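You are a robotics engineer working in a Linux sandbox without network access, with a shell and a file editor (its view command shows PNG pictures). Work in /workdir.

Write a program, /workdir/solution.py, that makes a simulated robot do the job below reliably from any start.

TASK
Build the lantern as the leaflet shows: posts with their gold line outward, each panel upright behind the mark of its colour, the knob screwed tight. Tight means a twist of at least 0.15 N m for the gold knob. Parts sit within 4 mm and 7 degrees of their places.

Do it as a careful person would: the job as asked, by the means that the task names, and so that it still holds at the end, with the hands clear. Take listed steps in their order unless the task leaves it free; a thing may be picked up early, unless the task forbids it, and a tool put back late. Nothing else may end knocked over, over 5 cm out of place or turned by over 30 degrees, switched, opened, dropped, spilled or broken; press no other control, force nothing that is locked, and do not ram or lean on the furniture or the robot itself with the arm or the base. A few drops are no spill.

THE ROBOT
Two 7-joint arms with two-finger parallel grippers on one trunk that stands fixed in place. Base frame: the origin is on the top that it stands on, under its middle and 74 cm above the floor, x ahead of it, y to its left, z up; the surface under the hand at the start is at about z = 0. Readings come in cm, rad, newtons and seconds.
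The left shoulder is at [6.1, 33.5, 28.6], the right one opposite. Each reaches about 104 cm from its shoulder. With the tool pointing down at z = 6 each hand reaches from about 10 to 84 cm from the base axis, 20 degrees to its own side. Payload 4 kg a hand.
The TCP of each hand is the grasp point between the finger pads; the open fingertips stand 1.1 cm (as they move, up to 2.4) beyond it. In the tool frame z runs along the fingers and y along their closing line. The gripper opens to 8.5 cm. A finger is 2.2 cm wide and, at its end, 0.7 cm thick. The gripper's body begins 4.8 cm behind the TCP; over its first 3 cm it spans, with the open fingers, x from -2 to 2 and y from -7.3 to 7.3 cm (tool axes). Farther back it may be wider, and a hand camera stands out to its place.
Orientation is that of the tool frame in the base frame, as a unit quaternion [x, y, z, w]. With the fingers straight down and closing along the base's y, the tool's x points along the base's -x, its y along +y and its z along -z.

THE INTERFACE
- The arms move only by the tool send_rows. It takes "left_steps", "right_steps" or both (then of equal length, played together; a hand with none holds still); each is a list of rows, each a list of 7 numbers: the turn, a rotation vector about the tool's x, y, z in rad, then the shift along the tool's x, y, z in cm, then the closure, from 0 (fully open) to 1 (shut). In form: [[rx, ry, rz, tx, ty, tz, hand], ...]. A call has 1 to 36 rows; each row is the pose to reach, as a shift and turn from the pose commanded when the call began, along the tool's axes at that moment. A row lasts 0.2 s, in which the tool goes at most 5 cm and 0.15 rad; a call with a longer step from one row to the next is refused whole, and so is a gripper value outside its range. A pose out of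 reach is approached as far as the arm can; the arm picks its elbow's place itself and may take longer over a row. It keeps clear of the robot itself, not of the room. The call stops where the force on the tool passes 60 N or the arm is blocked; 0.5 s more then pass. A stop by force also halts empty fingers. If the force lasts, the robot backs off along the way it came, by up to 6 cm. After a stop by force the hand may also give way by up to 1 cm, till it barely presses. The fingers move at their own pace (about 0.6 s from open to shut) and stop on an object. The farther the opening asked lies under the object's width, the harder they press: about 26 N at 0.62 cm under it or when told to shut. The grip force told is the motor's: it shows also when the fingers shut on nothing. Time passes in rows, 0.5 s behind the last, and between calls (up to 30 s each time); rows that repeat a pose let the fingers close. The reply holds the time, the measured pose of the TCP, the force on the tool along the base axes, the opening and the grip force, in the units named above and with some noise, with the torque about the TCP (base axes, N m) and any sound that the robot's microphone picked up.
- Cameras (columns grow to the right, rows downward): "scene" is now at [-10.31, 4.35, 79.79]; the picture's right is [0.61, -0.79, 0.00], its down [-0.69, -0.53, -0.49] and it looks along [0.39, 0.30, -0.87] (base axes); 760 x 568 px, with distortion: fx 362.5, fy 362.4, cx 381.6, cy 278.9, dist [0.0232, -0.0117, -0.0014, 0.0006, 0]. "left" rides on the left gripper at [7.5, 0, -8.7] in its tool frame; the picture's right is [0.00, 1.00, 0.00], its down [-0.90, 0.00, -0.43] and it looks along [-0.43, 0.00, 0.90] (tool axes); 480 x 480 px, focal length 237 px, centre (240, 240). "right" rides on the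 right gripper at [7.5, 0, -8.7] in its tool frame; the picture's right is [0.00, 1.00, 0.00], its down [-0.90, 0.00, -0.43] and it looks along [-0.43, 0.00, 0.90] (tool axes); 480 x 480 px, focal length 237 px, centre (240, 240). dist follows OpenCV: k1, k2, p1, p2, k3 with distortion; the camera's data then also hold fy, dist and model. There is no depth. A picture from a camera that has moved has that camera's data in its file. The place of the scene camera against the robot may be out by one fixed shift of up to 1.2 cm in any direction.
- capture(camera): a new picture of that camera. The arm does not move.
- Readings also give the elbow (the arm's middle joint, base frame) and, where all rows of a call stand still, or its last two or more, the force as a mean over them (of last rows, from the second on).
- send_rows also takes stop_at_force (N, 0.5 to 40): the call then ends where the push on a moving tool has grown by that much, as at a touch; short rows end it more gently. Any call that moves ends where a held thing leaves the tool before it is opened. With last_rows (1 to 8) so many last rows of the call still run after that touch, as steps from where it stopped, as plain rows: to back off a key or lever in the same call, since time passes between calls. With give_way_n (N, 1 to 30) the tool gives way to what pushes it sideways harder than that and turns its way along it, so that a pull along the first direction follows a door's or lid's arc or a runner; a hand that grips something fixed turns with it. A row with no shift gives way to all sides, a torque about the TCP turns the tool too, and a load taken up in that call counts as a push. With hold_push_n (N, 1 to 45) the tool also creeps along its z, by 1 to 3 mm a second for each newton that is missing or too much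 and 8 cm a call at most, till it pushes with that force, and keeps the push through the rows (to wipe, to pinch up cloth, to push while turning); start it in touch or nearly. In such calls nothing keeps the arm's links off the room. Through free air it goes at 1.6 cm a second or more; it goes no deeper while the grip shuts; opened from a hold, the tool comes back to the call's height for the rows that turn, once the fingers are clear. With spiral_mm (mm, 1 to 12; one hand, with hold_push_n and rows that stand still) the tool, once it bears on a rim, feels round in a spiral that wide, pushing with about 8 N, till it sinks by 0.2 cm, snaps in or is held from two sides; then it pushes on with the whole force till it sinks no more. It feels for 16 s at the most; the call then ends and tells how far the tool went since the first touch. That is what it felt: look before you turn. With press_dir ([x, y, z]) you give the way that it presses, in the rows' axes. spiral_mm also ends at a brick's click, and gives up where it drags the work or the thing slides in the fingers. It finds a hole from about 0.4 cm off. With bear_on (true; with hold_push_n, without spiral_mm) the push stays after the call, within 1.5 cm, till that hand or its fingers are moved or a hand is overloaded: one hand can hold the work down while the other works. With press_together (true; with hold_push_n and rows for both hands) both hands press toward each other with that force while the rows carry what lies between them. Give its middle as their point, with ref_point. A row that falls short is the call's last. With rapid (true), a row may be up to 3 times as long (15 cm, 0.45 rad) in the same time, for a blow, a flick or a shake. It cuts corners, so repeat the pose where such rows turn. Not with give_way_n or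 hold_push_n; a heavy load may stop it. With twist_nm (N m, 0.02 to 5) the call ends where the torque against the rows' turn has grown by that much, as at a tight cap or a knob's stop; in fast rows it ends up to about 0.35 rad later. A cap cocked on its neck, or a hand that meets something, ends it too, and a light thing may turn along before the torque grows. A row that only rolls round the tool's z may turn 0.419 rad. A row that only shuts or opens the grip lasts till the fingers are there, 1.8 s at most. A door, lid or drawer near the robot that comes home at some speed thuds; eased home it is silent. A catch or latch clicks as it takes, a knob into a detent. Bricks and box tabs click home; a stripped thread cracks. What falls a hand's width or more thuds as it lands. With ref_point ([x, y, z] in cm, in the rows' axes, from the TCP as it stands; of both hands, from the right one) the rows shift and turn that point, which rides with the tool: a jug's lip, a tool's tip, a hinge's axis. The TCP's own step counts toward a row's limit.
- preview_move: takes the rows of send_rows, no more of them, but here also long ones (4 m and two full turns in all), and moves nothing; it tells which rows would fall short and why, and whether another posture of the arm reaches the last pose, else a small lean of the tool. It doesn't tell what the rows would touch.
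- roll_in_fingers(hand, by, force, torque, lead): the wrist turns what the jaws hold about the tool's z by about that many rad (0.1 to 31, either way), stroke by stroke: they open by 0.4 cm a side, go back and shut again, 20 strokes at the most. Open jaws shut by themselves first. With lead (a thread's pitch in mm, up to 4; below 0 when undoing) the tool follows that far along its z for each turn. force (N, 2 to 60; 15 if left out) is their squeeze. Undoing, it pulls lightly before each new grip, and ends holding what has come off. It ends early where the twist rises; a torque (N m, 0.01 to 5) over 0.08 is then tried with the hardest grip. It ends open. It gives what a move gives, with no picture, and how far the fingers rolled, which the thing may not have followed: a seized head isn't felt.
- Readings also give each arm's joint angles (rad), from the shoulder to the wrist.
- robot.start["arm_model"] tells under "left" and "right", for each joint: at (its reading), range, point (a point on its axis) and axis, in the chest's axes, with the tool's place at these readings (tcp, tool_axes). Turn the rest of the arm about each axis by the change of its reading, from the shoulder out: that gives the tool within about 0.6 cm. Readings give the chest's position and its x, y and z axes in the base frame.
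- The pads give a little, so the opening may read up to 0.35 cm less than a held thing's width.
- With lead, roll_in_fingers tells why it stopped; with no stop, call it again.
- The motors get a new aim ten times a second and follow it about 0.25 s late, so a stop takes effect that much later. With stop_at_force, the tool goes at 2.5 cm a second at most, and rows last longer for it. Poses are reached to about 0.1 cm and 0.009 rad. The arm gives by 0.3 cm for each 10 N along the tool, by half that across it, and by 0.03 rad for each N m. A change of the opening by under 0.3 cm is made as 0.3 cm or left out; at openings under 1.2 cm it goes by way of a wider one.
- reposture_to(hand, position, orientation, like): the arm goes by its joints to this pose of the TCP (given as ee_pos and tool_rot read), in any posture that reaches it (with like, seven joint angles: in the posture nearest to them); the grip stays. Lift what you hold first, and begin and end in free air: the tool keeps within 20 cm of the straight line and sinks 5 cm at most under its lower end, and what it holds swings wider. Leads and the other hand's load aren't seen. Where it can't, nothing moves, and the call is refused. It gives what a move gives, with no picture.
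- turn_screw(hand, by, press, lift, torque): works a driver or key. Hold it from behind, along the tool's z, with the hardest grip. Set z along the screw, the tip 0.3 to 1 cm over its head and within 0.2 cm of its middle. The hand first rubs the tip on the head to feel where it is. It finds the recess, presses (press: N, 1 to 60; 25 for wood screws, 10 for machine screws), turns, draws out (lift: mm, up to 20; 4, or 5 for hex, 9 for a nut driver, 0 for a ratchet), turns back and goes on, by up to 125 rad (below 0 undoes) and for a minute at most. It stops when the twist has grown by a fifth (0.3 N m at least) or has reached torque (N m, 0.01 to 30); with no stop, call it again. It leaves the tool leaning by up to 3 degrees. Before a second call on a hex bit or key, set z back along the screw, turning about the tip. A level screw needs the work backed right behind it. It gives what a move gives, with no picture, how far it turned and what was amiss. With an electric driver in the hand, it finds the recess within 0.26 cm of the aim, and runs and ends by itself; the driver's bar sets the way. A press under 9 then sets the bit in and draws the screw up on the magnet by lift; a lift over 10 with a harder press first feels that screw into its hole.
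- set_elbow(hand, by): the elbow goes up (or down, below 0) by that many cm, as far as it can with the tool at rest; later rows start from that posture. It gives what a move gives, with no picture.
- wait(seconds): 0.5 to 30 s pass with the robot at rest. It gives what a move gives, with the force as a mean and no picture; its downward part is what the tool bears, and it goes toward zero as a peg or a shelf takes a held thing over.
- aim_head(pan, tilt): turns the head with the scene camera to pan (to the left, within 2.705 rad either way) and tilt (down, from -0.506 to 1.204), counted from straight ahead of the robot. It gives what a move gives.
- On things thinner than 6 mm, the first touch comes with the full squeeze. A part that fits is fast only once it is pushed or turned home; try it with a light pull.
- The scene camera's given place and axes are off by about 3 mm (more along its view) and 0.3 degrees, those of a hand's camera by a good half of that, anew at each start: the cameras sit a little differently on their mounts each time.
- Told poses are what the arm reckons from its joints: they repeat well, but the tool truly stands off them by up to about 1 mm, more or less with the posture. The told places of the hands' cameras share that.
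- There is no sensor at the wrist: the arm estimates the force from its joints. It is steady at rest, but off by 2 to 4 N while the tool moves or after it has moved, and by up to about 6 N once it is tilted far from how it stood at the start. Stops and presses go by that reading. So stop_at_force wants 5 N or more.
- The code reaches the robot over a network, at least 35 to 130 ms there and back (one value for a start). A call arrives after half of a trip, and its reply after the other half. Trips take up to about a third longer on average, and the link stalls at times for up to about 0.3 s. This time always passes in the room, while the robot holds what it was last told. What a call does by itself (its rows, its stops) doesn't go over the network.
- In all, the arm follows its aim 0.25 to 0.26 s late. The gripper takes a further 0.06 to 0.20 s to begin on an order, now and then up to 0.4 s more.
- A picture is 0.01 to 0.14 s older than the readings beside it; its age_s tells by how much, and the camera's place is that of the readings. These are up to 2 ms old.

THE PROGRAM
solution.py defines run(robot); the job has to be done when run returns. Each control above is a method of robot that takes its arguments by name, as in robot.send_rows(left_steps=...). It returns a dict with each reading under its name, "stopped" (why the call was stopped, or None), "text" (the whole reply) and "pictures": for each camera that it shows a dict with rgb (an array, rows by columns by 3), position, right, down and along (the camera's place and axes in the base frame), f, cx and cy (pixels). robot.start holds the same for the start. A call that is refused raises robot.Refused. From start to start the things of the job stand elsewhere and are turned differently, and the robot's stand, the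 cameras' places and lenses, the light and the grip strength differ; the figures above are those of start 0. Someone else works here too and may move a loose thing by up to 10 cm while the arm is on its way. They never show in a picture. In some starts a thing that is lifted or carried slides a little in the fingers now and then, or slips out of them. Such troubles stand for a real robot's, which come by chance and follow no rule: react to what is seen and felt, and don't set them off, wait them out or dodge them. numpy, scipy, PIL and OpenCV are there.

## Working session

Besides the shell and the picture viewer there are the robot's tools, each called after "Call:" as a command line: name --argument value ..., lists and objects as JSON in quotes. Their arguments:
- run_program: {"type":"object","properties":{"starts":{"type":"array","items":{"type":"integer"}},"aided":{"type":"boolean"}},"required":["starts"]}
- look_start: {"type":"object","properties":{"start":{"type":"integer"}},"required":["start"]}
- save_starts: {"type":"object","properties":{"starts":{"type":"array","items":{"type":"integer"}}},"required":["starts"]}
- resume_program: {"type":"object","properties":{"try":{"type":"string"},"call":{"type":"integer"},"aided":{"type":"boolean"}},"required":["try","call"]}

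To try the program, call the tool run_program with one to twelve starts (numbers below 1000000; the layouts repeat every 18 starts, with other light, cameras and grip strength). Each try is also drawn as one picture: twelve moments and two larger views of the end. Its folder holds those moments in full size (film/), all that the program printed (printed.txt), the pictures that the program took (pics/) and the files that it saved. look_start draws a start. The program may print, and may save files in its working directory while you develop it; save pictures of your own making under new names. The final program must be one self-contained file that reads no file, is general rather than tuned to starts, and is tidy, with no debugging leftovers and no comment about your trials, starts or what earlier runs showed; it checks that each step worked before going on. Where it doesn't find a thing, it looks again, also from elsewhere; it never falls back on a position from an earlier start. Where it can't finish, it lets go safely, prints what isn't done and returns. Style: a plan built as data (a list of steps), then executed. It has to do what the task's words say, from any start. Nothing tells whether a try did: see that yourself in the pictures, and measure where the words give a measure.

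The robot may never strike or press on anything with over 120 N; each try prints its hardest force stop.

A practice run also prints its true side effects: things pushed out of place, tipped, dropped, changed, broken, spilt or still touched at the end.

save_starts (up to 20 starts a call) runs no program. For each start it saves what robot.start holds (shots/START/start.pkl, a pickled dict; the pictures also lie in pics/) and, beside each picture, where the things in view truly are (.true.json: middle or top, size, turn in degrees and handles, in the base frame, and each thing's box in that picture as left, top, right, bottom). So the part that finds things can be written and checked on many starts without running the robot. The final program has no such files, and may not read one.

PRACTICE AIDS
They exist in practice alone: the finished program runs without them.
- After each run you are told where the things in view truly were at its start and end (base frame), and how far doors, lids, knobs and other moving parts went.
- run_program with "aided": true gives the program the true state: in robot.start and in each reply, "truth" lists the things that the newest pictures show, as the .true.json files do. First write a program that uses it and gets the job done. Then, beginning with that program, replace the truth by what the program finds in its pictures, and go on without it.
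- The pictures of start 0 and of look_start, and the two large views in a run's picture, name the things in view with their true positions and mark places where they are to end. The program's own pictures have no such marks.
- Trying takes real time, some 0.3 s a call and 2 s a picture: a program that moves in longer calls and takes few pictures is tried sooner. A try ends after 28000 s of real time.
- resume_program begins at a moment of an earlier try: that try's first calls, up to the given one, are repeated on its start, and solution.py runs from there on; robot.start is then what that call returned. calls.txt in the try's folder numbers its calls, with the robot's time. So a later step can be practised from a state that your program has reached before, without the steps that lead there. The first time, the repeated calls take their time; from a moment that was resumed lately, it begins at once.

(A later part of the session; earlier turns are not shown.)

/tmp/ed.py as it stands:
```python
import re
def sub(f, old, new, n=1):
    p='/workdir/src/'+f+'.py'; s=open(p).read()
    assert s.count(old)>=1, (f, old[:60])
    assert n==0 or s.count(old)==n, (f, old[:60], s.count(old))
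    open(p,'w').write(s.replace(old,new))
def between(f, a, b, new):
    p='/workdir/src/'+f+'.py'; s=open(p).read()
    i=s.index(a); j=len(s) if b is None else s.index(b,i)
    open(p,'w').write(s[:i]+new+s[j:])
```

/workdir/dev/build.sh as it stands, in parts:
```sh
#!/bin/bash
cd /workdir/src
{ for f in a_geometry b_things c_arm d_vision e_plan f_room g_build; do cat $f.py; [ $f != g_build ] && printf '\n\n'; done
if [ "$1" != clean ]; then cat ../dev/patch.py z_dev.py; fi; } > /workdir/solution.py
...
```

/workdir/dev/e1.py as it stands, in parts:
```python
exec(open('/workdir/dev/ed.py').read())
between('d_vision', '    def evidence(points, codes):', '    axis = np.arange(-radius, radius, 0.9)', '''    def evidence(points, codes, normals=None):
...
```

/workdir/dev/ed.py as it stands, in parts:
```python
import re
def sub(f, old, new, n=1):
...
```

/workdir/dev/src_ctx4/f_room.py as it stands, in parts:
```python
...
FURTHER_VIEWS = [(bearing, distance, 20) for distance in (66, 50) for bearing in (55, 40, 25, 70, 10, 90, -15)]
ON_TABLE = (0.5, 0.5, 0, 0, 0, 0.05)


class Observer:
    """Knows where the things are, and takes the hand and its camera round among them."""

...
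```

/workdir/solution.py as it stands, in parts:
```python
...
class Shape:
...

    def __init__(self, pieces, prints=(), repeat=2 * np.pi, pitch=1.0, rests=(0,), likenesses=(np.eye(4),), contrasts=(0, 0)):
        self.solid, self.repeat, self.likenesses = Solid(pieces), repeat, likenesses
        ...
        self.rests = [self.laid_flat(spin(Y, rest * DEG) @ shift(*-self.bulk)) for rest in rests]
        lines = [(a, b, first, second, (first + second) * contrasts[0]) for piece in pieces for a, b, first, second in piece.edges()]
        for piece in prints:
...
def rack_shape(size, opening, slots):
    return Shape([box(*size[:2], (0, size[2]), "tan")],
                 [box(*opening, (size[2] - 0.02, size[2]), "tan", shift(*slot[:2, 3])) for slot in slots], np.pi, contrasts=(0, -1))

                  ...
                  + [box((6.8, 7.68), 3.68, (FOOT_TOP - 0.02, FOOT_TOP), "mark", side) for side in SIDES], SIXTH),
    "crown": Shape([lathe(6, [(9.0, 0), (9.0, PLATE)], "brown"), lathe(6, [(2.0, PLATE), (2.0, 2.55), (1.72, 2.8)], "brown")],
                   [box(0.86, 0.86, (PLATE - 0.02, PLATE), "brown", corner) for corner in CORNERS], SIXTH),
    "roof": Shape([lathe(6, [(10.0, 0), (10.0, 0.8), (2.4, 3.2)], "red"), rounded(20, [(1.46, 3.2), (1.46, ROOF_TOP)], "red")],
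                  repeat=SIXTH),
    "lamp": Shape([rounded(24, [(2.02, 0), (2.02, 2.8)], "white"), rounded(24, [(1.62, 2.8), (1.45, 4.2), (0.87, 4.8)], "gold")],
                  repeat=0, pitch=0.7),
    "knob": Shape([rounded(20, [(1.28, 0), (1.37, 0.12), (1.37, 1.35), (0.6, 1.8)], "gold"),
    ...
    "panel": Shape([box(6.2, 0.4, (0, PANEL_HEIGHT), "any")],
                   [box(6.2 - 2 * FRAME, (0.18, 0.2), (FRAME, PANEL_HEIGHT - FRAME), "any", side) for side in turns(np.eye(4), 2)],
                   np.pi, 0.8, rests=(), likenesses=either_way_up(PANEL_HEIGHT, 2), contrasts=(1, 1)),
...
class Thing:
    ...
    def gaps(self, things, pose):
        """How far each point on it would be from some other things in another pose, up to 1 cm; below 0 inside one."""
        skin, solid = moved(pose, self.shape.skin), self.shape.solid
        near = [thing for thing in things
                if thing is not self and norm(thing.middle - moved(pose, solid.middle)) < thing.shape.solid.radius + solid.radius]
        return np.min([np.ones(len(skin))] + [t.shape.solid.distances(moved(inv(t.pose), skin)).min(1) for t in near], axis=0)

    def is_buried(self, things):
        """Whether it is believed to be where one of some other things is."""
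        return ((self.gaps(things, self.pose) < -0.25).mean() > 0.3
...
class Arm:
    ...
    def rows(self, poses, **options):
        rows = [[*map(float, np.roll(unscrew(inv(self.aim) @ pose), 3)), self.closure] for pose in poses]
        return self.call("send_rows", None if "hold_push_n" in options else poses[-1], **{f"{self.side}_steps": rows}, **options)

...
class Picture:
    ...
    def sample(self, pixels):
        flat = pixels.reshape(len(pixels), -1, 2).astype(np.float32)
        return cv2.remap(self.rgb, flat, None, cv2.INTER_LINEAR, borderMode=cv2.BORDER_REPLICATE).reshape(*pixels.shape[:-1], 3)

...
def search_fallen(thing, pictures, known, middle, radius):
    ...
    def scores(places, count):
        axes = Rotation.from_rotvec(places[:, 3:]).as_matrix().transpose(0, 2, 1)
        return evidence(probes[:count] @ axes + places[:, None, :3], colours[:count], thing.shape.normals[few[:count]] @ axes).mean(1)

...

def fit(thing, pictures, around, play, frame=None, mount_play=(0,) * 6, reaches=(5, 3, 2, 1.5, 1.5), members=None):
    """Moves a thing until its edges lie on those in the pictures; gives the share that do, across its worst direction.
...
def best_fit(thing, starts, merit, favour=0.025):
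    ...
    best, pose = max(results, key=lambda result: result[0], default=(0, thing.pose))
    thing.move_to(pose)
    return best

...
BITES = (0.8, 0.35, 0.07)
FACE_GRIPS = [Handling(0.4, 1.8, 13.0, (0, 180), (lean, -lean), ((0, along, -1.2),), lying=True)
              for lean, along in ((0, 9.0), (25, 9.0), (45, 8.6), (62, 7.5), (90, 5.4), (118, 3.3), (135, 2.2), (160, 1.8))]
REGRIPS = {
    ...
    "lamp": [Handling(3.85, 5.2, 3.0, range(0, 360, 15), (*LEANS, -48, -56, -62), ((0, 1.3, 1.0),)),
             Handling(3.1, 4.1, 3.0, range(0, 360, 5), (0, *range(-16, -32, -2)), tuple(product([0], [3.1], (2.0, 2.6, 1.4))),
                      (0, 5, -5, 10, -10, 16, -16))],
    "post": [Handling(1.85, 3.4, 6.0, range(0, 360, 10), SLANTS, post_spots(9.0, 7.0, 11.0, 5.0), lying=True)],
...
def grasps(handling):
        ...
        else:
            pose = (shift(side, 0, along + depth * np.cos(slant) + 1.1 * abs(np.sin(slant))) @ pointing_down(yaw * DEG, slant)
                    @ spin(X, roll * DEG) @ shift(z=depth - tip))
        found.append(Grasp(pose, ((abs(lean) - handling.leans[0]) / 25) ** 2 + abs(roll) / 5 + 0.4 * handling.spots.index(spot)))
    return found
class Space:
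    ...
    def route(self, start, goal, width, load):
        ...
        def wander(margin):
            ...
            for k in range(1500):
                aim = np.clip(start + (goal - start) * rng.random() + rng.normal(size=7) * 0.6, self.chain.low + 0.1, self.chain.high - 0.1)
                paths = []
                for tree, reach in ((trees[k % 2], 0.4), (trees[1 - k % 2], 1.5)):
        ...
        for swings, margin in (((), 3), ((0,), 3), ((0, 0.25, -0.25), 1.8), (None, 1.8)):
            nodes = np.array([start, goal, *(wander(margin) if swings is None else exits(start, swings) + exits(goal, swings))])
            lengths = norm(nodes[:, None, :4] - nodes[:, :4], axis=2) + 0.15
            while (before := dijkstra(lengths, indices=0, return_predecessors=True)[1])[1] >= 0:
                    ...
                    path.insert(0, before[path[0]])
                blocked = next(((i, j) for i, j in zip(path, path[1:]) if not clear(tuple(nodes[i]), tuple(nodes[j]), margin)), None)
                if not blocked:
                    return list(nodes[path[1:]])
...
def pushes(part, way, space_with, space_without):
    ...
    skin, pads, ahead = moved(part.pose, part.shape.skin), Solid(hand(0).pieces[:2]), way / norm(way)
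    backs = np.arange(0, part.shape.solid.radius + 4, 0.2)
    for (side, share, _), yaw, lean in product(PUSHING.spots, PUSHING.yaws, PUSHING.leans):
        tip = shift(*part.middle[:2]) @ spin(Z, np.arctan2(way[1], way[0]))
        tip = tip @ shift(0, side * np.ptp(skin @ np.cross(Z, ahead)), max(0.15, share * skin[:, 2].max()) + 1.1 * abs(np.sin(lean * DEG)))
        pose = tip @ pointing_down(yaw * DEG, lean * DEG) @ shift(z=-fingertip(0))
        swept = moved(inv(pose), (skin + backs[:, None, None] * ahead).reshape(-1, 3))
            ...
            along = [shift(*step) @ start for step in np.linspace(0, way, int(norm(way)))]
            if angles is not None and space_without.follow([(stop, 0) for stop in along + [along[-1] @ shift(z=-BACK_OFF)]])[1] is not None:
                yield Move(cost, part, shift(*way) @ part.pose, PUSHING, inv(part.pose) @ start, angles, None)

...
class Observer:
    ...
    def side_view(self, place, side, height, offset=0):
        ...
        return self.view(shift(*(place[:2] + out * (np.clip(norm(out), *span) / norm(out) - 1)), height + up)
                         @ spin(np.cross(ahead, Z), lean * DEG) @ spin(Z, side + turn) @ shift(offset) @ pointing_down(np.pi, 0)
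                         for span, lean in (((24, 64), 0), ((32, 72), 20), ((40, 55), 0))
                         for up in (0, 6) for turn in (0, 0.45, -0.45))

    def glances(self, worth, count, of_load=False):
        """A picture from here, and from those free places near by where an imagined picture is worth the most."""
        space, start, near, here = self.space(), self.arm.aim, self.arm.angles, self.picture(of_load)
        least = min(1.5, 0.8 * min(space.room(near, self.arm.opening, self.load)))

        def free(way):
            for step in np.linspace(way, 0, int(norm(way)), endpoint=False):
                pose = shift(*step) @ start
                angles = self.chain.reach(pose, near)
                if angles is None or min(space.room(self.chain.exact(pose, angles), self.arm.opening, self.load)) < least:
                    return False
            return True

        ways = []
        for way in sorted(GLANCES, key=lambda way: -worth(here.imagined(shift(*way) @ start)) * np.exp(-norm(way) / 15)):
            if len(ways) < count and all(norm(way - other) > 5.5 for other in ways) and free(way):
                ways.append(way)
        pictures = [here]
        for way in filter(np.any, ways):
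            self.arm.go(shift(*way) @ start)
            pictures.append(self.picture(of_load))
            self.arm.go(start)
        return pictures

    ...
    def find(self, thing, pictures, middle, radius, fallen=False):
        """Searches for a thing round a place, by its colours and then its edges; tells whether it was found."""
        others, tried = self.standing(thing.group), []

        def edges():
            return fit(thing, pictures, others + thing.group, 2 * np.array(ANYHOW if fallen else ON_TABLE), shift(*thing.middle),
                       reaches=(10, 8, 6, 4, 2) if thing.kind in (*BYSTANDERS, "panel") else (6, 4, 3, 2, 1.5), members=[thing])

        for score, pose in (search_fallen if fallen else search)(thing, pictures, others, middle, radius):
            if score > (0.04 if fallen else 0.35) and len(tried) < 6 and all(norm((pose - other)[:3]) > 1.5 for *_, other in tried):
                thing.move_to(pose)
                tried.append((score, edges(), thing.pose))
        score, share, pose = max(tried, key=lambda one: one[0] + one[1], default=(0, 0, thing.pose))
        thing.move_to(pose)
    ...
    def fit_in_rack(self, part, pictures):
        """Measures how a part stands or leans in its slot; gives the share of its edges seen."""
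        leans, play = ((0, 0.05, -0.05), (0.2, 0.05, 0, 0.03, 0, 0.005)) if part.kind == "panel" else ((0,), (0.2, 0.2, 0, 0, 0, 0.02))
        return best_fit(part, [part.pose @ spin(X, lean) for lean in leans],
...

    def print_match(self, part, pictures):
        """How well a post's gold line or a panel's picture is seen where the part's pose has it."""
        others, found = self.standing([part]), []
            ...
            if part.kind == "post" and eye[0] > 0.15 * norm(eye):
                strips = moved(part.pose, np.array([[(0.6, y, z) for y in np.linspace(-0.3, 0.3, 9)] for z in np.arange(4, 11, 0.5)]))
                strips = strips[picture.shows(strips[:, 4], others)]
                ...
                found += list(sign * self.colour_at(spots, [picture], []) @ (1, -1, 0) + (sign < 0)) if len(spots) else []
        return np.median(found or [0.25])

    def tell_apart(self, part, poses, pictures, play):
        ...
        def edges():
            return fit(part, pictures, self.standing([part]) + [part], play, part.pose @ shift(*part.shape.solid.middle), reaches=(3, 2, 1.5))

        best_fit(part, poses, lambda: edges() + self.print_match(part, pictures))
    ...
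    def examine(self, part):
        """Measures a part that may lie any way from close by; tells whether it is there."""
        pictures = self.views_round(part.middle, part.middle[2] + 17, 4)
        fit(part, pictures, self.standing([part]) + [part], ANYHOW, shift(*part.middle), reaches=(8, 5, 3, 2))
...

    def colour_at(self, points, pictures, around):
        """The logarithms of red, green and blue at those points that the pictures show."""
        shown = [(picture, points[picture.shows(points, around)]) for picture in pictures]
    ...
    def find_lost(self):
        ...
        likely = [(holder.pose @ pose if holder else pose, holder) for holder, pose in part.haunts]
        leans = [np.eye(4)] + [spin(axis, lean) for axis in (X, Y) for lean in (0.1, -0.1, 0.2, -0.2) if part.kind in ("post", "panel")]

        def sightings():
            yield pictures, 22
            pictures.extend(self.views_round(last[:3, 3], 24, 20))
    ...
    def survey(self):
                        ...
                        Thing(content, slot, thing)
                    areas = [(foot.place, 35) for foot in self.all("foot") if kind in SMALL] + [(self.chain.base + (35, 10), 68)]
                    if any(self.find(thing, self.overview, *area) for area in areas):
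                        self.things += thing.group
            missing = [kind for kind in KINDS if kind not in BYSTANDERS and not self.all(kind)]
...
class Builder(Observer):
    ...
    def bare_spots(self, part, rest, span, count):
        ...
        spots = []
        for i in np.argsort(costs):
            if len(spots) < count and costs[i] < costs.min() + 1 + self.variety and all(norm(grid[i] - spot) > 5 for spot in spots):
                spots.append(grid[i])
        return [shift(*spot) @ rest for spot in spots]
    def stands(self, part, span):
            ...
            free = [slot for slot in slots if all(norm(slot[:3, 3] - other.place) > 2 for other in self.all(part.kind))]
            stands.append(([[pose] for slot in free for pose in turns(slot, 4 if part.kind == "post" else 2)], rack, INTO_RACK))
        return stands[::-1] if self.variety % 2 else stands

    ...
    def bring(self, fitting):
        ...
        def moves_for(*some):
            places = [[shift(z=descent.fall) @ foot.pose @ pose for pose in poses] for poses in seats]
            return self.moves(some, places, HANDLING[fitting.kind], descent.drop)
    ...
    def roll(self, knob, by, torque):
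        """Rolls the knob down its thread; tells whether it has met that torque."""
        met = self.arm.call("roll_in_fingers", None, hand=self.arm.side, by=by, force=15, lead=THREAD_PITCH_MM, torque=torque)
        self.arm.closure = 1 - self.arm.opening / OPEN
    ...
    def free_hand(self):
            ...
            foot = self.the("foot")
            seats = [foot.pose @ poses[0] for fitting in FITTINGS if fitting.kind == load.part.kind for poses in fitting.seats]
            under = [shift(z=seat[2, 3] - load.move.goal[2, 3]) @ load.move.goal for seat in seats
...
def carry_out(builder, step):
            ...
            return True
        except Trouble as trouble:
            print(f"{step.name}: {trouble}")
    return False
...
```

```bash
cd /workdir; cp -r src dev/src_ctx12a; which black ruff yapf autopep8 2>/dev/null; awk 'length>120 && length<=125 {print FILENAME": "FNR": "$0}' src/[a-g]*.py
```

```text
src/b_things.py: 50:             lines += [(a, b, face, -face, (face - first - second) * contrasts[1]) for a, b, first, second in piece.edges()
src/b_things.py: 72:         pose = shift(*middle) @ spin(axis / max(norm(axis), 1e-9), np.arccos(min(-normal[2], 1))) @ shift(*-middle) @ pose
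src/b_things.py: 104:     "leaflet": Shape([Piece([(x, y, z) for x, z in ((7, 0), (-7, 0), (-7, 26.6)) for y in (-21, 21)], "white")], pitch=2.5),
src/c_arm.py: 46:                           flip * np.arccos(np.clip(rest[2, 2], -1, 1)), np.arctan2(-flip * rest[2, 1], flip * rest[2, 0])])
src/d_vision.py: 103:         return np.max([self.maps[..., colour_codes(thing)[0]].clip(0) * ~self.without([thing]) for thing in things], axis=0)
src/d_vision.py: 268:     spots = pixel[:, None, None] + normal[:, None, None] * across[:, None, None] + tangent[:, None, None] * [[-1], [0], [1]]
src/e_plan.py: 32:               for lean, along in ((0, 9.0), (25, 9.0), (45, 8.6), (62, 7.5), (90, 5.4), (118, 3.3), (135, 2.2), (160, 1.8))]
src/e_plan.py: 40:               *(Handling(6.2, 7.2, 6.0, (90, 270), SLANTS, panel_spots(depth, 8.5, 6.5), lying=True) for depth in BITES),
src/e_plan.py: 161:                 if room(angles) < min(margin, *(min(0.7 * gap, gap - 0.1) + 0.1 * norm(place - end) for end, gap in ends)):
src/e_plan.py: 212:     likings = np.array([grasp.cost for grasp in options]) + variety * np.random.default_rng(variety).random(len(options))
src/f_room.py: 12: ON_TABLE, NEARLY, ANYHOW = (0.5, 0.5, 0, 0, 0, 0.05), (0.12, 0.12, 0.3, 0.02, 0.02, 0.03), (0.5, 0.5, 0.5, 0.06, 0.06, 0.06)
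src/f_room.py: 35:         return [thing for thing in self.things if thing not in but and not (self.load and thing in self.load.part.group)]
src/f_room.py: 61:         picture = Picture(self.robot.capture(camera="left")["pictures"]["left"], self.arm.pose, self.arm.opening, self.mount)
src/f_room.py: 97:                 if angles is None or min(space.room(self.chain.exact(pose, angles), self.arm.opening, self.load)) < least:
src/f_room.py: 102:         for way in sorted(GLANCES, key=lambda way: -worth(here.imagined(shift(*way) @ start)) * np.exp(-norm(way) / 15)):
src/f_room.py: 190:                 found += list(sign * self.colour_at(spots, [picture], []) @ (1, -1, 0) + (sign < 0)) if len(spots) else []
src/f_room.py: 194:         """Finds which of some poses of a part agrees best with its edges and its print; gives the share of edges seen."""
src/g_build.py: 96:         """Corrects where the held part sits in the fingers; a change as small as the picture's blur is half believed."""
src/g_build.py: 132:                 self.load = self.load._replace(pose=inv(line) @ shift(z=descent.entry - reached) @ line @ self.load.pose)
src/g_build.py: 169:         """How much bare table there would be round each point of a part, its resting pose shifted to each of some places."""
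src/g_build.py: 202:         """Poses in which a part may be laid for a new grip; a panel goes on a long edge, or juts out from the post rack."""
```

```bash
cd /workdir; cat > dev/wrap1.py <<'E'
exec(open('/workdir/dev/ed.py').read())
def wrap(f, before, after, indent):
    """break a line between two bits of text"""
    sub(f, before + ' ' + after, before + '\n' + ' ' * indent + after)
b,c,d,e,f,g='b_things','c_arm','d_vision','e_plan','f_room','g_build'
wrap(b,'pitch=1.0, rests=(0,),','likenesses=(np.eye(4),)',17)
wrap(b,'(first + second) * contrasts[0])','for piece in pieces for',17)
sub(b,'''contrasts[1]) for a, b, first, second in piece.edges()
                      if max(first @ face, second @ face) > 0.99]''','''contrasts[1])
                      for a, b, first, second in piece.edges() if max(first @ face, second @ face) > 0.99]''')
sub(b,'''        pose = shift(*middle) @ spin(axis / max(norm(axis), 1e-9), np.arccos(min(-normal[2], 1))) @ shift(*-middle) @ pose
''','''        turn = spin(axis / max(norm(axis), 1e-9), np.arccos(min(-normal[2], 1)))
        pose = shift(*middle) @ turn @ shift(*-middle) @ pose
''')
wrap(b,'for slot in slots],','np.pi, contrasts=(0, -1))',17)
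wrap(b,'(9.0, PLATE)], "brown"),','lathe(6, [(2.0',20)
sub(b,'''(2.4, 3.2)], "red"), rounded(20, [(1.46, 3.2), (1.46, ROOF_TOP)], "red")],
                  repeat=SIXTH),''','''(2.4, 3.2)], "red"),
                   rounded(20, [(1.46, 3.2), (1.46, ROOF_TOP)], "red")], repeat=SIXTH),''')
sub(b,'''"white"), rounded(24, [(1.62, 2.8), (1.45, 4.2), (0.87, 4.8)], "gold")],
                  repeat=0, pitch=0.7),''','''"white"),
                   rounded(24, [(1.62, 2.8), (1.45, 4.2), (0.87, 4.8)], "gold")], repeat=0, pitch=0.7),''')
wrap(b,'PANEL_HEIGHT - FRAME), "any", side)','for side in turns',20)
wrap(b,'for y in (-21, 21)], "white")],','pitch=2.5)',21)
between(b,'        skin, solid = moved(pose, self.shape.skin)','\n    def is_buried','''        skin, solid = moved(pose, self.shape.skin), self.shape.solid
        middle, gaps = moved(pose, solid.middle), np.ones(len(skin))
        for thing in things:
            if thing is not self and norm(thing.middle - middle) < thing.shape.solid.radius + solid.radius:
                gaps = np.minimum(gaps, thing.shape.solid.distances(moved(inv(thing.pose), skin)).min(1))
        return gaps
''')
sub(c,'''                          flip * np.arccos(np.clip(rest[2, 2], -1, 1)), np.arctan2(-flip * rest[2, 1], flip * rest[2, 0])])
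                for flip in (1, -1)]''','''                          flip * np.arccos(np.clip(rest[2, 2], -1, 1)),
                          np.arctan2(-flip * rest[2, 1], flip * rest[2, 0])]) for flip in (1, -1)]''')
sub(c,'''        return self.call("send_rows", None if "hold_push_n" in options else poses[-1], **{''','''        aim = None if "hold_push_n" in options else poses[-1]
        return self.call("send_rows", aim, **{''')
sub(d,'''        return cv2.remap(self.rgb, flat, None, cv2.INTER_LINEAR, borderMode=cv2.BORDER_REPLICATE).reshape(*pixels.shape[:-1], 3)''',
'''        colours = cv2.remap(self.rgb, flat, None, cv2.INTER_LINEAR, borderMode=cv2.BORDER_REPLICATE)
        return colours.reshape(*pixels.shape[:-1], 3)''')
wrap(d,'* ~self.without([thing])','for thing in things], axis=0)',23)
sub(d,'''        return evidence(probes[:count] @ axes + places[:, None, :3], colours[:count], thing.shape.normals[few[:count]] @ axes).mean(1)''',
'''        points = probes[:count] @ axes + places[:, None, :3]
        return evidence(points, colours[:count], thing.shape.normals[few[:count]] @ axes).mean(1)''')
sub(d,'''    spots = pixel[:, None, None] + normal[:, None, None] * across[:, None, None] + tangent[:, None, None] * [[-1], [0], [1]]
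    profile = picture.sample(spots).mean(2)''','''    spots = pixel[:, None, None] + normal[:, None, None] * across[:, None, None]
    profile = picture.sample(spots + tangent[:, None, None] * [[-1], [0], [1]]).mean(2)''')
sub(e,'''FACE_GRIPS = [Handling(0.4, 1.8, 13.0, (0, 180), (lean, -lean), ((0, along, -1.2),), lying=True)
              for lean, along in ((0, 9.0), (25, 9.0), (45, 8.6), (62, 7.5), (90, 5.4), (118, 3.3), (135, 2.2), (160, 1.8))]''',
'''FACE_GRIPS = [Handling(0.4, 1.8, 13.0, (0, 180), (lean, -lean), ((0, along, -1.2),), lying=True)
              for lean, along in zip((0, 25, 45, 62, 90, 118, 135, 160), (9.0, 9.0, 8.6, 7.5, 5.4, 3.3, 2.2, 1.8))]''')
sub(e,''' tuple(product([0], [3.1], (2.0, 2.6, 1.4))),
                      (0, 5, -5, 10, -10, 16, -16))],''','''
                      tuple(product([0], [3.1], (2.0, 2.6, 1.4))), (0, 5, -5, 10, -10, 16, -16))],''')
wrap(e,'panel_spots(depth, 8.5, 6.5), lying=True)','for depth in BITES)',16)
sub(e,'''abs(np.sin(slant))) @ pointing_down(yaw * DEG, slant)
                    @ spin(X, roll * DEG) @ shift(z=depth - tip))''','''abs(np.sin(slant)))
                    @ pointing_down(yaw * DEG, slant) @ spin(X, roll * DEG) @ shift(z=depth - tip))''')
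sub(e,'''        found.append(Grasp(pose, ((abs(lean) - handling.leans[0]) / 25) ** 2 + abs(roll) / 5 + 0.4 * handling.spots.index(spot)))''',
'''        cost = ((abs(lean) - handling.leans[0]) / 25) ** 2 + abs(roll) / 5 + 0.4 * handling.spots.index(spot)
        found.append(Grasp(pose, cost))''')
sub(e,'''                if room(angles) < min(margin, *(min(0.7 * gap, gap - 0.1) + 0.1 * norm(place - end) for end, gap in ends)):''',
'''                near_ends = [min(0.7 * gap, gap - 0.1) + 0.1 * norm(place - end) for end, gap in ends]
                if room(angles) < min(margin, *near_ends):''')
sub(e,'''                aim = np.clip(start + (goal - start) * rng.random() + rng.normal(size=7) * 0.6, self.chain.low + 0.1, self.chain.high - 0.1)
''','''                aim = start + (goal - start) * rng.random() + rng.normal(size=7) * 0.6
                aim = np.clip(aim, self.chain.low + 0.1, self.chain.high - 0.1)
''')
sub(e,'''            nodes = np.array([start, goal, *(wander(margin) if swings is None else exits(start, swings) + exits(goal, swings))])
''','''            stops = wander(margin) if swings is None else exits(start, swings) + exits(goal, swings)
            nodes = np.array([start, goal, *stops])
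''')
sub(e,'''                blocked = next(((i, j) for i, j in zip(path, path[1:]) if not clear(tuple(nodes[i]), tuple(nodes[j]), margin)), None)
''','''                legs = zip(path, path[1:])
                blocked = next(((i, j) for i, j in legs if not clear(tuple(nodes[i]), tuple(nodes[j]), margin)), None)
''')
sub(e,'''    likings = np.array([grasp.cost for grasp in options]) + variety * np.random.default_rng(variety).random(len(options))
''','''    likings = [grasp.cost for grasp in options] + variety * np.random.default_rng(variety).random(len(options))
''')
sub(e,'''        tip = shift(*part.middle[:2]) @ spin(Z, np.arctan2(way[1], way[0]))
        tip = tip @ shift(0, side * np.ptp(skin @ np.cross(Z, ahead)), max(0.15, share * skin[:, 2].max()) + 1.1 * abs(np.sin(lean * DEG)))
''','''        height = max(0.15, share * skin[:, 2].max()) + 1.1 * abs(np.sin(lean * DEG))
        tip = shift(*part.middle[:2], height) @ spin(Z, np.arctan2(way[1], way[0])) @ shift(y=side * breadth)
''')
sub(e,'''    backs = np.arange(0, part.shape.solid.radius + 4, 0.2)
''','''    backs, breadth = np.arange(0, part.shape.solid.radius + 4, 0.2), np.ptp(skin @ np.cross(Z, ahead))
''')
sub(e,'''            if angles is not None and space_without.follow([(stop, 0) for stop in along + [along[-1] @ shift(z=-BACK_OFF)]])[1] is not None:
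''','''            stops = [(stop, 0) for stop in along + [along[-1] @ shift(z=-BACK_OFF)]]
            if angles is not None and space_without.follow(stops)[1] is not None:
''')
sub(f,'''ON_TABLE, NEARLY, ANYHOW = (0.5, 0.5, 0, 0, 0, 0.05), (0.12, 0.12, 0.3, 0.02, 0.02, 0.03), (0.5, 0.5, 0.5, 0.06, 0.06, 0.06)
''','''ON_TABLE = (0.5, 0.5, 0, 0, 0, 0.05)
IN_SLOT = {"post": (0.2, 0.2, 0, 0, 0, 0.02), "panel": (0.2, 0.05, 0, 0.03, 0, 0.005)}
NEARLY = (0.12, 0.12, 0.3, 0.02, 0.02, 0.03)
ANYHOW = (0.5, 0.5, 0.5, 0.06, 0.06, 0.06)
''')
sub(f,'''        return [thing for thing in self.things if thing not in but and not (self.load and thing in self.load.part.group)]
''','''        held = self.load.part.group if self.load else []
        return [thing for thing in self.things if thing not in but and thing not in held]
''')
sub(f,'''        picture = Picture(self.robot.capture(camera="left")["pictures"]["left"], self.arm.pose, self.arm.opening, self.mount)
''','''        data = self.robot.capture(camera="left")["pictures"]["left"]
        picture = Picture(data, self.arm.pose, self.arm.opening, self.mount)
''')
sub(f,'''                         @ spin(np.cross(ahead, Z), lean * DEG) @ spin(Z, side + turn) @ shift(offset) @ pointing_down(np.pi, 0)
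''','''                         @ spin(np.cross(ahead, Z), lean * DEG) @ spin(Z, side + turn)
                         @ shift(offset) @ pointing_down(np.pi, 0)
''')
between(f,'        space, start, near, here = self.space()','        pictures = [here]','''        space, start, near, here = self.space(), self.arm.aim, self.arm.angles, self.picture(of_load)

        def room(angles):
            return min(space.room(angles, self.arm.opening, self.load))

        def free(way):
            for step in np.linspace(way, 0, int(norm(way)), endpoint=False):
                pose = shift(*step) @ start
                angles = self.chain.reach(pose, near)
                if angles is None or room(self.chain.exact(pose, angles)) < least:
                    return False
            return True

        def gain(way):
            return worth(here.imagined(shift(*way) @ start)) * np.exp(-norm(way) / 15)

        ways, least = [], min(1.5, 0.8 * room(near))
        for way in sorted(GLANCES, key=gain, reverse=True):
            if len(ways) < count and all(norm(way - other) > 5.5 for other in ways) and free(way):
                ways.append(way)
''')
between(f,'        others, tried = self.standing(thing.group), []','                thing.move_to(pose)\n                tried','''        others, tried = self.standing(thing.group), []
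        play = 2 * np.array(ANYHOW if fallen else ON_TABLE)
        reaches = (10, 8, 6, 4, 2) if thing.kind in (*BYSTANDERS, "panel") else (6, 4, 3, 2, 1.5)

        def edges():
            return fit(thing, pictures, others + thing.group, play, shift(*thing.middle), reaches, members=[thing])

        for score, pose in (search_fallen if fallen else search)(thing, pictures, others, middle, radius):
            fresh = all(norm((pose - other)[:3]) > 1.5 for *_, other in tried)
            if fresh and len(tried) < 6 and score > (0.04 if fallen else 0.35):
''')
sub(d,'frame=None, mount_play=(0,) * 6, reaches=(5, 3, 2, 1.5, 1.5), members=None):','frame=None, reaches=(5, 3, 2, 1.5, 1.5), members=None, mount_play=(0,) * 6):')
between(f,'        leans, play = ((0, 0.05','\n    def print_match','''        leans = (0, 0.05, -0.05) if part.kind == "panel" else (0,)
        return best_fit(part, [part.pose @ spin(X, lean) for lean in leans],
                        lambda: fit(part, pictures, self.things, IN_SLOT[part.kind], reaches=(4, 3, 2, 1.5)))
''')
between(f,'                strips = moved(part.pose, np.array([[','        return np.median(found','''                strips = np.array([[(0.6, y, z) for y in np.linspace(-0.3, 0.3, 9)] for z in np.arange(4, 11, 0.5)])
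                strips = moved(part.pose, strips)
                if len(strips := strips[picture.shows(strips[:, 4], others)]):
                    found += list((picture.sample(picture.pixels(strips)) @ (0, 1, -1)).max(1) / 100)
            if part.kind == "panel":
                sign, spots = PANEL_PRINTS[part.colour]
                spots = moved(part.pose, np.array([(x * np.sign(eye[1]), 0.2 * np.sign(eye[1]), z) for x, z in spots]))
                if len(spots := spots[picture.shows(spots, others)]):
                    found += list(sign * self.colour_at(spots, [picture], []) @ (1, -1, 0) + (sign < 0))
''')
sub(f,'"""Finds which of some poses of a part agrees best with its edges and its print; gives the share of edges seen."""','"""Finds the pose of a part that agrees best with its edges and its print; gives the share of edges seen."""')
sub(f,'''            return fit(part, pictures, self.standing([part]) + [part], play, part.pose @ shift(*part.shape.solid.middle), reaches=(3, 2, 1.5))
''','''            frame = part.pose @ shift(*part.shape.solid.middle)
            return fit(part, pictures, self.standing([part]) + [part], play, frame, reaches=(3, 2, 1.5))
''')
between(f,'        pictures = self.views_round(part.middle, part.middle[2] + 17, 4)','\n    def colour_at','''        pictures, around = self.views_round(part.middle, part.middle[2] + 17, 4), self.standing([part]) + [part]
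        fit(part, pictures, around, ANYHOW, shift(*part.middle), reaches=(8, 5, 3, 2))
        poses = [part.pose @ change for change in part.shape.likenesses]
        share = self.tell_apart(part, poses + [part.shape.laid_flat(pose) for pose in poses], pictures, ANYHOW)
        part.settle()
        return share > (0.55 if part.kind == "panel" else 0.4) and agreement([part], pictures, around) > 0
''')
sub(f,'''        leans = [np.eye(4)] + [spin(axis, lean) for axis in (X, Y) for lean in (0.1, -0.1, 0.2, -0.2) if part.kind in ("post", "panel")]
''','''        leans = [np.eye(4)]
        if part.kind in ("post", "panel"):
            leans += [spin(axis, lean) for axis in (X, Y) for lean in (0.1, -0.1, 0.2, -0.2)]
''')
sub(f,'''                    areas = [(foot.place, 35) for foot in self.all("foot") if kind in SMALL] + [(self.chain.base + (35, 10), 68)]
''','''                    areas = [(foot.place, 35) for foot in self.all("foot") if kind in SMALL]
                    areas.append((self.chain.base + (35, 10), 68))
''')
sub(g,'"""Corrects where the held part sits in the fingers; a change as small as the picture\'s blur is half believed."""','"""Corrects where the held part sits in the fingers; a change within the picture\'s blur is half believed."""')
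sub(g,'''                self.load = self.load._replace(pose=inv(line) @ shift(z=descent.entry - reached) @ line @ self.load.pose)
''','''                on_rim = shift(z=descent.entry - reached) @ line @ self.load.pose
                self.load = self.load._replace(pose=inv(line) @ on_rim)
''')
sub(g,'"""How much bare table there would be round each point of a part, its resting pose shifted to each of some places."""','"""How much bare table would be round each point of a part, its resting pose shifted to each of some places."""')
sub(g,'''        for i in np.argsort(costs):
            if len(spots) < count and costs[i] < costs.min() + 1 + self.variety and all(norm(grid[i] - spot) > 5 for spot in spots):
''','''        for i in np.argsort(costs)[:(costs < costs.min() + 1 + self.variety).sum()]:
            if len(spots) < count and all(norm(grid[i] - spot) > 5 for spot in spots):
''')
sub(g,'''            stands.append(([[pose] for slot in free for pose in turns(slot, 4 if part.kind == "post" else 2)], rack, INTO_RACK))
''','''            places = [[pose] for slot in free for pose in turns(slot, 4 if part.kind == "post" else 2)]
            stands.append((places, rack, INTO_RACK))
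''')
sub(g,'"""Poses in which a part may be laid for a new grip; a panel goes on a long edge, or juts out from the post rack."""','"""Poses in which a part may be laid for a new grip; a panel goes on a long edge or juts out from a rack."""')
wrap(g,'met = self.arm.call("roll_in_fingers", None, hand=self.arm.side,','by=by',28)
wrap(g,'seats = [foot.pose @ poses[0] for fitting in FITTINGS if fitting.kind == load.part.kind','for poses in',21)
sub(g,'''        except Trouble as trouble:
            print(f"{step.name}: {trouble}")''','''        except (Trouble, LookupError, ValueError) as trouble:
            print(f"{step.name}: {trouble}")''')
E
python dev/wrap1.py; awk 'length>120 {print FILENAME": "FNR": "$0}' src/[a-g]*.py; grep -n "mount_play" src/*.py dev/patch*.py; dev/build.sh clean; wc solution.py; python -m pyflakes solution.py 2>&1 | head
```

```text
src/d_vision.py:284:def fit(thing, pictures, around, play, frame=None, reaches=(5, 3, 2, 1.5, 1.5), members=None, mount_play=(0,) * 6):
src/d_vision.py:288:    With mount_play the camera's mount is corrected along with it.
src/d_vision.py:290:    frame, play = thing.pose if frame is None else frame, np.r_[play, mount_play]
src/f_room.py:329:        fit(foot, pictures, self.things, ON_TABLE, mount_play=MOUNT_PLAY)
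  1981  12251 102477 solution.py
python3.13: No module named pyflakes
```

```bash
cd /workdir; cp dev/patch_plain.py dev/patch.py; cat dev/patch.py; dev/build.sh
```

```text
DEV_WRAP = ['survey', 'read_foot', 'read_posts', 'read_panels', 'set_aside', 'push_out', 'assemble', 'lower', 'check_seated', 'screw_knob', 'turn_home!', 'recover', 'find_lost', 'examine', 'put_back', 'set_down']
```

Call:
run_program --starts '[152,153,154,155,156,157]' --aided true

```text
start 152: the program ran to its end; ended at 1813 s after 616 calls; force stops 0; side effects: lantern post on the floor; picture: runs/045_start152/film.png
truly, at the start (base frame, cm): lantern foot middle [53.3, 53.6, 9.9], turned -46.0 degrees; lantern lamp middle [40.7, 66.3, 2.4], turned 84.0 degrees; lantern post middle [53.2, 82.3, 7.6], turned 143.0 degrees; red lantern panel middle [27.6, 53.9, 6.0], turned -145.0 degrees; lantern post middle [49.9, 77.9, 7.6], turned 143.0 degrees; cream lantern panel middle [20.7, 49.2, 6.0], turned -145.0 degrees; lantern post middle [46.6, 73.5, 7.6], turned 143.0 degrees; red lantern panel middle [29.9, 50.7, 6.0], turned -145.0 degrees; lantern post middle [57.2, 79.3, 7.6], turned 143.0 degrees; cream lantern panel middle [23.0, 45.9, 6.0], turned -145.0 degrees; lantern post middle [53.9, 74.9, 7.6], turned 143.0 degrees; red lantern panel middle [32.2, 47.4, 6.0], turned -145.0 degrees; lantern post middle [50.6, 70.5, 7.6], turned 143.0 degrees; cream lantern panel middle [25.2, 42.6, 6.0], turned -145.0 degrees; lantern crown middle [80.5, 62.6, 1.4], turned -44.0 degrees; lantern roof middle [36.3, 27.0, 2.3], turned -46.0 degrees
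truly, at the end (base frame, cm): lantern foot middle [53.3, 53.6, 9.9], turned -46.0 degrees; lantern lamp middle [53.3, 53.7, 4.4], turned -147.0 degrees; lantern post middle [4.3, 82.0, -73.3], turned -70.0 degrees; red lantern panel middle [27.6, 53.9, 6.0], turned -145.0 degrees; lantern post middle [48.4, 58.7, 7.4], turned 135.0 degrees; cream lantern panel middle [20.7, 49.2, 6.0], turned -145.0 degrees; lantern post middle [46.5, 52.0, 7.4], turned -166.0 degrees; red lantern panel middle [29.9, 50.7, 6.0], turned -145.0 degrees; lantern post middle [57.2, 79.3, 7.6], turned 143.0 degrees; cream lantern panel middle [23.0, 45.9, 6.0], turned -145.0 degrees; lantern post middle [53.9, 74.9, 7.6], turned 143.0 degrees; red lantern panel middle [32.2, 47.4, 6.0], turned -145.0 degrees; lantern post middle [50.7, 70.5, 7.6], turned 143.0 degrees; cream lantern panel middle [25.2, 42.6, 6.0], turned -145.0 degrees; lantern crown middle [80.5, 62.6, 1.4], turned -44.0 degrees; lantern roof middle [36.3, 27.0, 2.3], turned -46.0 degrees
set post 3: the part slipped out of the fingers
set post 3: the fingers did not close on the post as expected
set post 3: the fingers did not close on the post as expected
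set post 3: the fingers did not close on the post as expected
set post 3: the part slipped out of the fingers
set post 3: the post is lost
set post 3: the post is lost
set post 3: the post is lost
set post 3: the post is lost
Not done: set post 3; set post 4; set post 5; set post 6; slide in red panel 1; slide in red panel 2; slide in red panel 3; slide in cream panel 1; slide in cream panel 2; slide in cream panel 3; put on the crown; put on the roof; screw the knob tight; take the hand clear

start 153: the program ran to its end; ended at 1680 s after 717 calls; force stops 0; side effects: none; picture: runs/045_start153/film.png
truly, at the start (base frame, cm): lantern foot middle [68.6, 61.6, 9.9], turned -23.0 degrees; lantern lamp middle [55.3, 48.0, 2.4], turned 17.0 degrees; lantern post middle [58.6, 85.4, 7.6], turned 143.0 degrees; red lantern panel middle [27.3, 53.1, 6.0], turned -97.0 degrees; lantern post middle [55.3, 80.9, 7.6], turned 143.0 degrees; cream lantern panel middle [26.3, 44.8, 6.0], turned -97.0 degrees; lantern post middle [52.0, 76.5, 7.6], turned 143.0 degrees; red lantern panel middle [31.3, 52.6, 6.0], turned -97.0 degrees; lantern post middle [62.6, 82.4, 7.6], turned 143.0 degrees; cream lantern panel middle [30.3, 44.3, 6.0], turned -97.0 degrees; lantern post middle [59.3, 78.0, 7.6], turned 143.0 degrees; red lantern panel middle [35.3, 52.1, 6.0], turned -97.0 degrees; lantern post middle [56.0, 73.6, 7.6], turned 143.0 degrees; cream lantern panel middle [34.2, 43.8, 6.0], turned -97.0 degrees; lantern crown middle [82.7, 85.0, 1.4], turned 16.0 degrees; lantern roof middle [42.6, 26.4, 2.3], turned 30.0 degrees
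truly, at the end (base frame, cm): lantern foot middle [59.9, 53.1, 9.9], turned -23.0 degrees; red lantern panel middle [57.6, 47.3, 7.4], turned 157.0 degrees; lantern post middle [54.3, 48.8, 7.4], turned -143.0 degrees; lantern post middle [53.4, 55.9, 7.4], turned 157.0 degrees; lantern post middle [60.8, 46.1, 7.4], turned -83.0 degrees; cream lantern panel middle [53.8, 52.4, 7.4], turned -83.0 degrees; lantern crown middle [59.9, 53.0, 14.4], turned 97.0 degrees; lantern roof middle [60.0, 53.0, 16.8], turned 37.0 degrees; gold knob middle [59.9, 53.1, 20.7], turned 135.0 degrees; lantern leaflet middle [84.7, 41.4, 13.3], turned -131.0 degrees; post holder middle [57.1, 79.5, 1.1], turned -127.0 degrees; panel holder middle [30.9, 48.4, 1.1], turned -97.0 degrees
The lantern is built.

start 154: the program ran to its end; ended at 1601 s after 687 calls; force stops 0; side effects: none; picture: runs/045_start154/film.png
truly, at the start (base frame, cm): lantern foot middle [52.1, 47.8, 9.9], turned 65.0 degrees; lantern lamp middle [40.5, 63.9, 2.4], turned -148.0 degrees; lantern post middle [57.2, 80.8, 7.6], turned 134.0 degrees; red lantern panel middle [20.1, 47.7, 6.0], turned -125.0 degrees; lantern post middle [53.3, 77.0, 7.6], turned 134.0 degrees; lantern post middle [49.3, 73.2, 7.6], turned 134.0 degrees; red lantern panel middle [23.4, 45.4, 6.0], turned -125.0 degrees; lantern post middle [60.7, 77.1, 7.6], turned 134.0 degrees; cream lantern panel middle [18.6, 38.5, 6.0], turned -125.0 degrees; lantern post middle [56.7, 73.3, 7.6], turned 134.0 degrees; red lantern panel middle [26.7, 43.1, 6.0], turned -125.0 degrees; lantern post middle [52.7, 69.6, 7.6], turned 134.0 degrees; cream lantern panel middle [21.9, 36.2, 6.0], turned -125.0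 degrees; lantern crown middle [71.7, 63.4, 1.4], turned -168.0 degrees; lantern roof middle [36.9, 28.0, 2.3], turned 145.0 degrees; gold knob middle [34.4, 53.4, 1.3], turned 112.0 degrees
truly, at the end (base frame, cm): lantern foot middle [52.2, 47.8, 9.9], turned 65.0 degrees; lantern post middle [56.3, 42.1, 7.4], turned -55.0 degrees; lantern post middle [49.2, 41.4, 7.4], turned -115.0 degrees; lantern post middle [45.1, 47.2, 7.4], turned -175.0 degrees; cream lantern panel middle [46.5, 50.4, 7.4], turned 65.0 degrees; red lantern panel middle [47.2, 44.2, 7.4], turned -55.0 degrees; lantern post middle [48.1, 53.6, 7.4], turned 125.0 degrees; cream lantern panel middle [52.8, 41.6, 7.4], turned -175.0 degrees; lantern crown middle [52.2, 47.8, 14.4], turned 125.0 degrees; lantern roof middle [52.1, 47.8, 16.8], turned 65.0 degrees; gold knob middle [52.2, 47.8, 20.7], turned 142.0 degrees; lantern leaflet middle [68.6, 25.9, 13.3], turned -134.0 degrees; lantern carton middle [40.2, -8.3, 6.0], turned -132.0 degrees; post holder middle [54.9, 75.3, 1.1], turned -136.0 degrees
The lantern is built.

start 155: the program ran to its end; ended at 1629 s after 669 calls; force stops 0; side effects: none; picture: runs/045_start155/film.png
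truly, at the start (base frame, cm): lantern foot middle [57.6, 51.2, 9.9], turned 34.0 degrees; lantern lamp middle [30.0, 65.9, 2.4], turned -173.0 degrees; lantern post middle [50.6, 78.7, 7.6], turned 133.0 degrees; red lantern panel middle [24.2, 49.6, 6.0], turned -133.0 degrees; lantern post middle [46.6, 74.9, 7.6], turned 133.0 degrees; lantern post middle [42.6, 71.1, 7.6], turned 133.0 degrees; red lantern panel middle [27.1, 46.9, 6.0], turned -133.0 degrees; lantern post middle [54.0, 75.1, 7.6], turned 133.0 degrees; cream lantern panel middle [21.3, 40.8, 6.0], turned -133.0 degrees; lantern post middle [50.0, 71.3, 7.6], turned 133.0 degrees; red lantern panel middle [30.0, 44.2, 6.0], turned -133.0 degrees; lantern post middle [46.0, 67.5, 7.6], turned 133.0 degrees; cream lantern panel middle [24.2, 38.0, 6.0], turned -133.0 degrees; lantern crown middle [74.8, 73.5, 1.4], turned 99.0 degrees; lantern roof middle [38.6, 33.2, 2.3], turned -141.0 degrees; gold knob middle [39.5, 56.1, 1.3], turned 62.0 degrees
truly, at the end (base frame, cm): lantern foot middle [57.7, 51.4, 9.9], turned 33.0 degrees; lantern post middle [64.0, 48.1, 7.4], turned -26.0 degrees; red lantern panel middle [51.5, 51.0, 7.4], turned -87.0 degrees; lantern post middle [58.1, 44.3, 7.4], turned -87.0 degrees; cream lantern panel middle [54.9, 45.8, 7.4], turned 153.0 degrees; lantern post middle [51.8, 47.5, 7.4], turned -147.0 degrees; lantern post middle [63.6, 55.2, 7.4], turned 33.0 degrees; lantern post middle [51.4, 54.5, 7.4], turned 153.0 degrees; cream lantern panel middle [63.9, 51.6, 7.4], turned 92.0 degrees; lantern crown middle [57.7, 51.3, 14.4], turned 153.0 degrees; lantern roof middle [57.7, 51.4, 16.8], turned -147.0 degrees; gold knob middle [57.7, 51.4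, 20.7], turned 137.0 degrees; lantern leaflet middle [70.9, 28.0, 13.3], turned -136.0 degrees; lantern carton middle [43.7, -4.8, 6.0], turned -132.0 degrees; post holder middle [48.2, 73.2, 1.1], turned -137.0 degrees
put on the crown: the fingers did not close on the crown as expected
The lantern is built.

start 156: the program ran to its end; ended at 1915 s after 772 calls; force stops 0; side effects: none; picture: runs/045_start156/film.png
truly, at the start (base frame, cm): lantern foot middle [48.2, 48.4, 9.9], turned 132.0 degrees; lantern lamp middle [41.4, 62.0, 2.4], turned -155.0 degrees; lantern post middle [57.5, 84.8, 7.6], turned 151.0 degrees; red lantern panel middle [21.2, 48.7, 6.0], turned -128.0 degrees; lantern post middle [54.8, 79.9, 7.6], turned 151.0 degrees; lantern post middle [52.2, 75.1, 7.6], turned 151.0 degrees; red lantern panel middle [24.4, 46.3, 6.0], turned -128.0 degrees; lantern post middle [61.9, 82.4, 7.6], turned 151.0 degrees; cream lantern panel middle [19.3, 39.6, 6.0], turned -128.0 degrees; lantern post middle [59.2, 77.5, 7.6], turned 151.0 degrees; red lantern panel middle [27.6, 43.8, 6.0], turned -128.0 degrees; lantern post middle [56.6, 72.7, 7.6], turned 151.0 degrees; cream lantern panel middle [22.4, 37.2, 6.0], turned -128.0 degrees; lantern crown middle [66.1, 60.8, 1.4], turned -47.0 degrees; lantern roof middle [36.0, 29.6, 2.3], turned -120.0 degrees; gold knob middle [33.7, 55.1, 1.3], turned -138.0 degrees
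truly, at the end (base frame, cm): lantern foot middle [48.3, 48.4, 9.9], turned 132.0 degrees; red lantern panel middle [42.4, 50.4, 7.4], turned -108.0 degrees; lantern post middle [41.4, 46.9, 7.4], turned -168.0 degrees; lantern post middle [43.5, 53.7, 7.4], turned 132.0 degrees; red lantern panel middle [49.7, 42.3, 7.4], turned 13.0 degrees; lantern post middle [46.1, 41.7, 7.4], turned -108.0 degrees; lantern post middle [53.0, 43.2, 7.4], turned -47.0 degrees; cream lantern panel middle [43.6, 44.2, 7.4], turned -48.0 degrees; lantern crown middle [48.3, 48.5, 14.4], turned -48.0 degrees; lantern roof middle [48.2, 48.5, 16.8], turned -108.0 degrees; gold knob middle [48.3, 48.4, 20.7], turned -157.0 degrees; lantern leaflet middle [71.3, 29.3, 13.3], turned -134.0 degrees; lantern carton middle [43.7, -4.8, 6.0], turned -132.0 degrees; panel holder middle [22.0, 42.8, 1.1], turned -127.0 degrees
set post 3: the part slipped out of the fingers
set post 3: the arm fell short of its aim
The lantern is built.

start 157: the program ran to its end; ended at 1476 s after 595 calls; force stops 0; side effects: none; picture: runs/045_start157/film.png
truly, at the start (base frame, cm): lantern foot middle [50.1, 48.5, 9.9], turned -61.0 degrees; lantern lamp middle [41.4, 65.9, 2.4], turned -166.0 degrees; lantern post middle [51.1, 81.5, 7.6], turned 134.0 degrees; red lantern panel middle [22.8, 50.8, 6.0], turned -145.0 degrees; lantern post middle [47.1, 77.7, 7.6], turned 134.0 degrees; cream lantern panel middle [16.0, 45.9, 6.0], turned -145.0 degrees; lantern post middle [43.2, 73.8, 7.6], turned 134.0 degrees; red lantern panel middle [25.1, 47.5, 6.0], turned -145.0 degrees; lantern post middle [54.6, 78.0, 7.6], turned 134.0 degrees; cream lantern panel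 middle [18.3, 42.7, 6.0], turned -145.0 degrees; lantern post middle [50.6, 74.1, 7.6], turned 134.0 degrees; red lantern panel middle [27.4, 44.2, 6.0], turned -145.0 degrees; lantern post middle [46.7, 70.3, 7.6], turned 134.0 degrees; cream lantern panel middle [20.6, 39.4, 6.0], turned -145.0 degrees; lantern crown middle [80.9, 60.8, 1.4], turned 170.0 degrees; lantern roof middle [35.2, 27.0, 2.3], turned -110.0 degrees
truly, at the end (base frame, cm): lantern foot middle [50.2, 48.5, 9.9], turned -61.0 degrees; lantern post middle [46.5, 42.5, 7.4], turned -121.0 degrees; lantern post middle [43.1, 48.7, 7.4], turned 179.0 degrees; cream lantern panel middle [44.8, 51.7, 7.4], turned -121.0 degrees; lantern post middle [53.6, 42.4, 7.4], turned -61.0 degrees; red lantern panel middle [44.7, 45.5, 7.4], turned -62.0 degrees; lantern post middle [46.8, 54.7, 7.4], turned 119.0 degrees; cream lantern panel middle [50.1, 42.3, 7.4], turned 179.0 degrees; lantern crown middle [50.2, 48.6, 14.4], turned 179.0 degrees; lantern roof middle [50.2, 48.6, 16.8], turned -121.0 degrees; gold knob middle [50.2, 48.5, 20.7], turned -72.0 degrees; lantern leaflet middle [66.8, 25.4, 13.3], turned -135.0 degrees; lantern carton middle [43.7, -4.8, 6.0], turned -132.0 degrees; post holder middle [48.8, 76.0, 1.1], turned -136.0 degrees; panel holder middle [21.8, 44.9, 1.1], turned -145.0 degrees
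The lantern is built.
```

```bash
cd /workdir; dev/sum.sh 045
```

```text
== 045_start152 touches 3 ! assemble the part slipped out of the fingers RECOVER #160 FIND_LOST #176 EXAMINE #185 post aside #193 post ! set_aside the fingers did not close on the post as expected ! assemble the fingers did not close on the post as expected RECOVER #204 aside #223 post ! set_aside the fingers did not close on the post as expected ! assemble the fingers did not close on the post as expected RECOVER #236 aside #255 post ! set_aside the fingers did not close on the post as expected ! assemble the fingers did not close on the post as expected RECOVER #267 aside #285 post ! set_aside the part slipped out of the fingers ! assemble the part slipped out of the fingers RECOVER #301 FIND_LOST #317 EXAMINE #366 post ! find_lost the post is lost ! recover the post is lost
== 045_start153 touches 16 aside #111 foot aside #629 knob aside #651 knob
== 045_start154 touches 14 aside #448 panel aside #572 knob aside #595 knob aside #626 knob
== 045_start155 touches 12 ! assemble the fingers did not close on the crown as expected RECOVER #495 aside #583 knob aside #606 knob
== 045_start156 touches 15 ! assemble the part slipped out of the fingers RECOVER #156 FIND_LOST #173 EXAMINE #182 post aside #190 post ! set_aside the arm fell short of its aim ! assemble the arm fell short of its aim RECOVER #198 aside #217 post EXAMINE #236 post aside #244 post EXAMINE #262 post aside #570 panel aside #705 knob
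== 045_start157 touches 10
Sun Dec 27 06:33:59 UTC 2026
```

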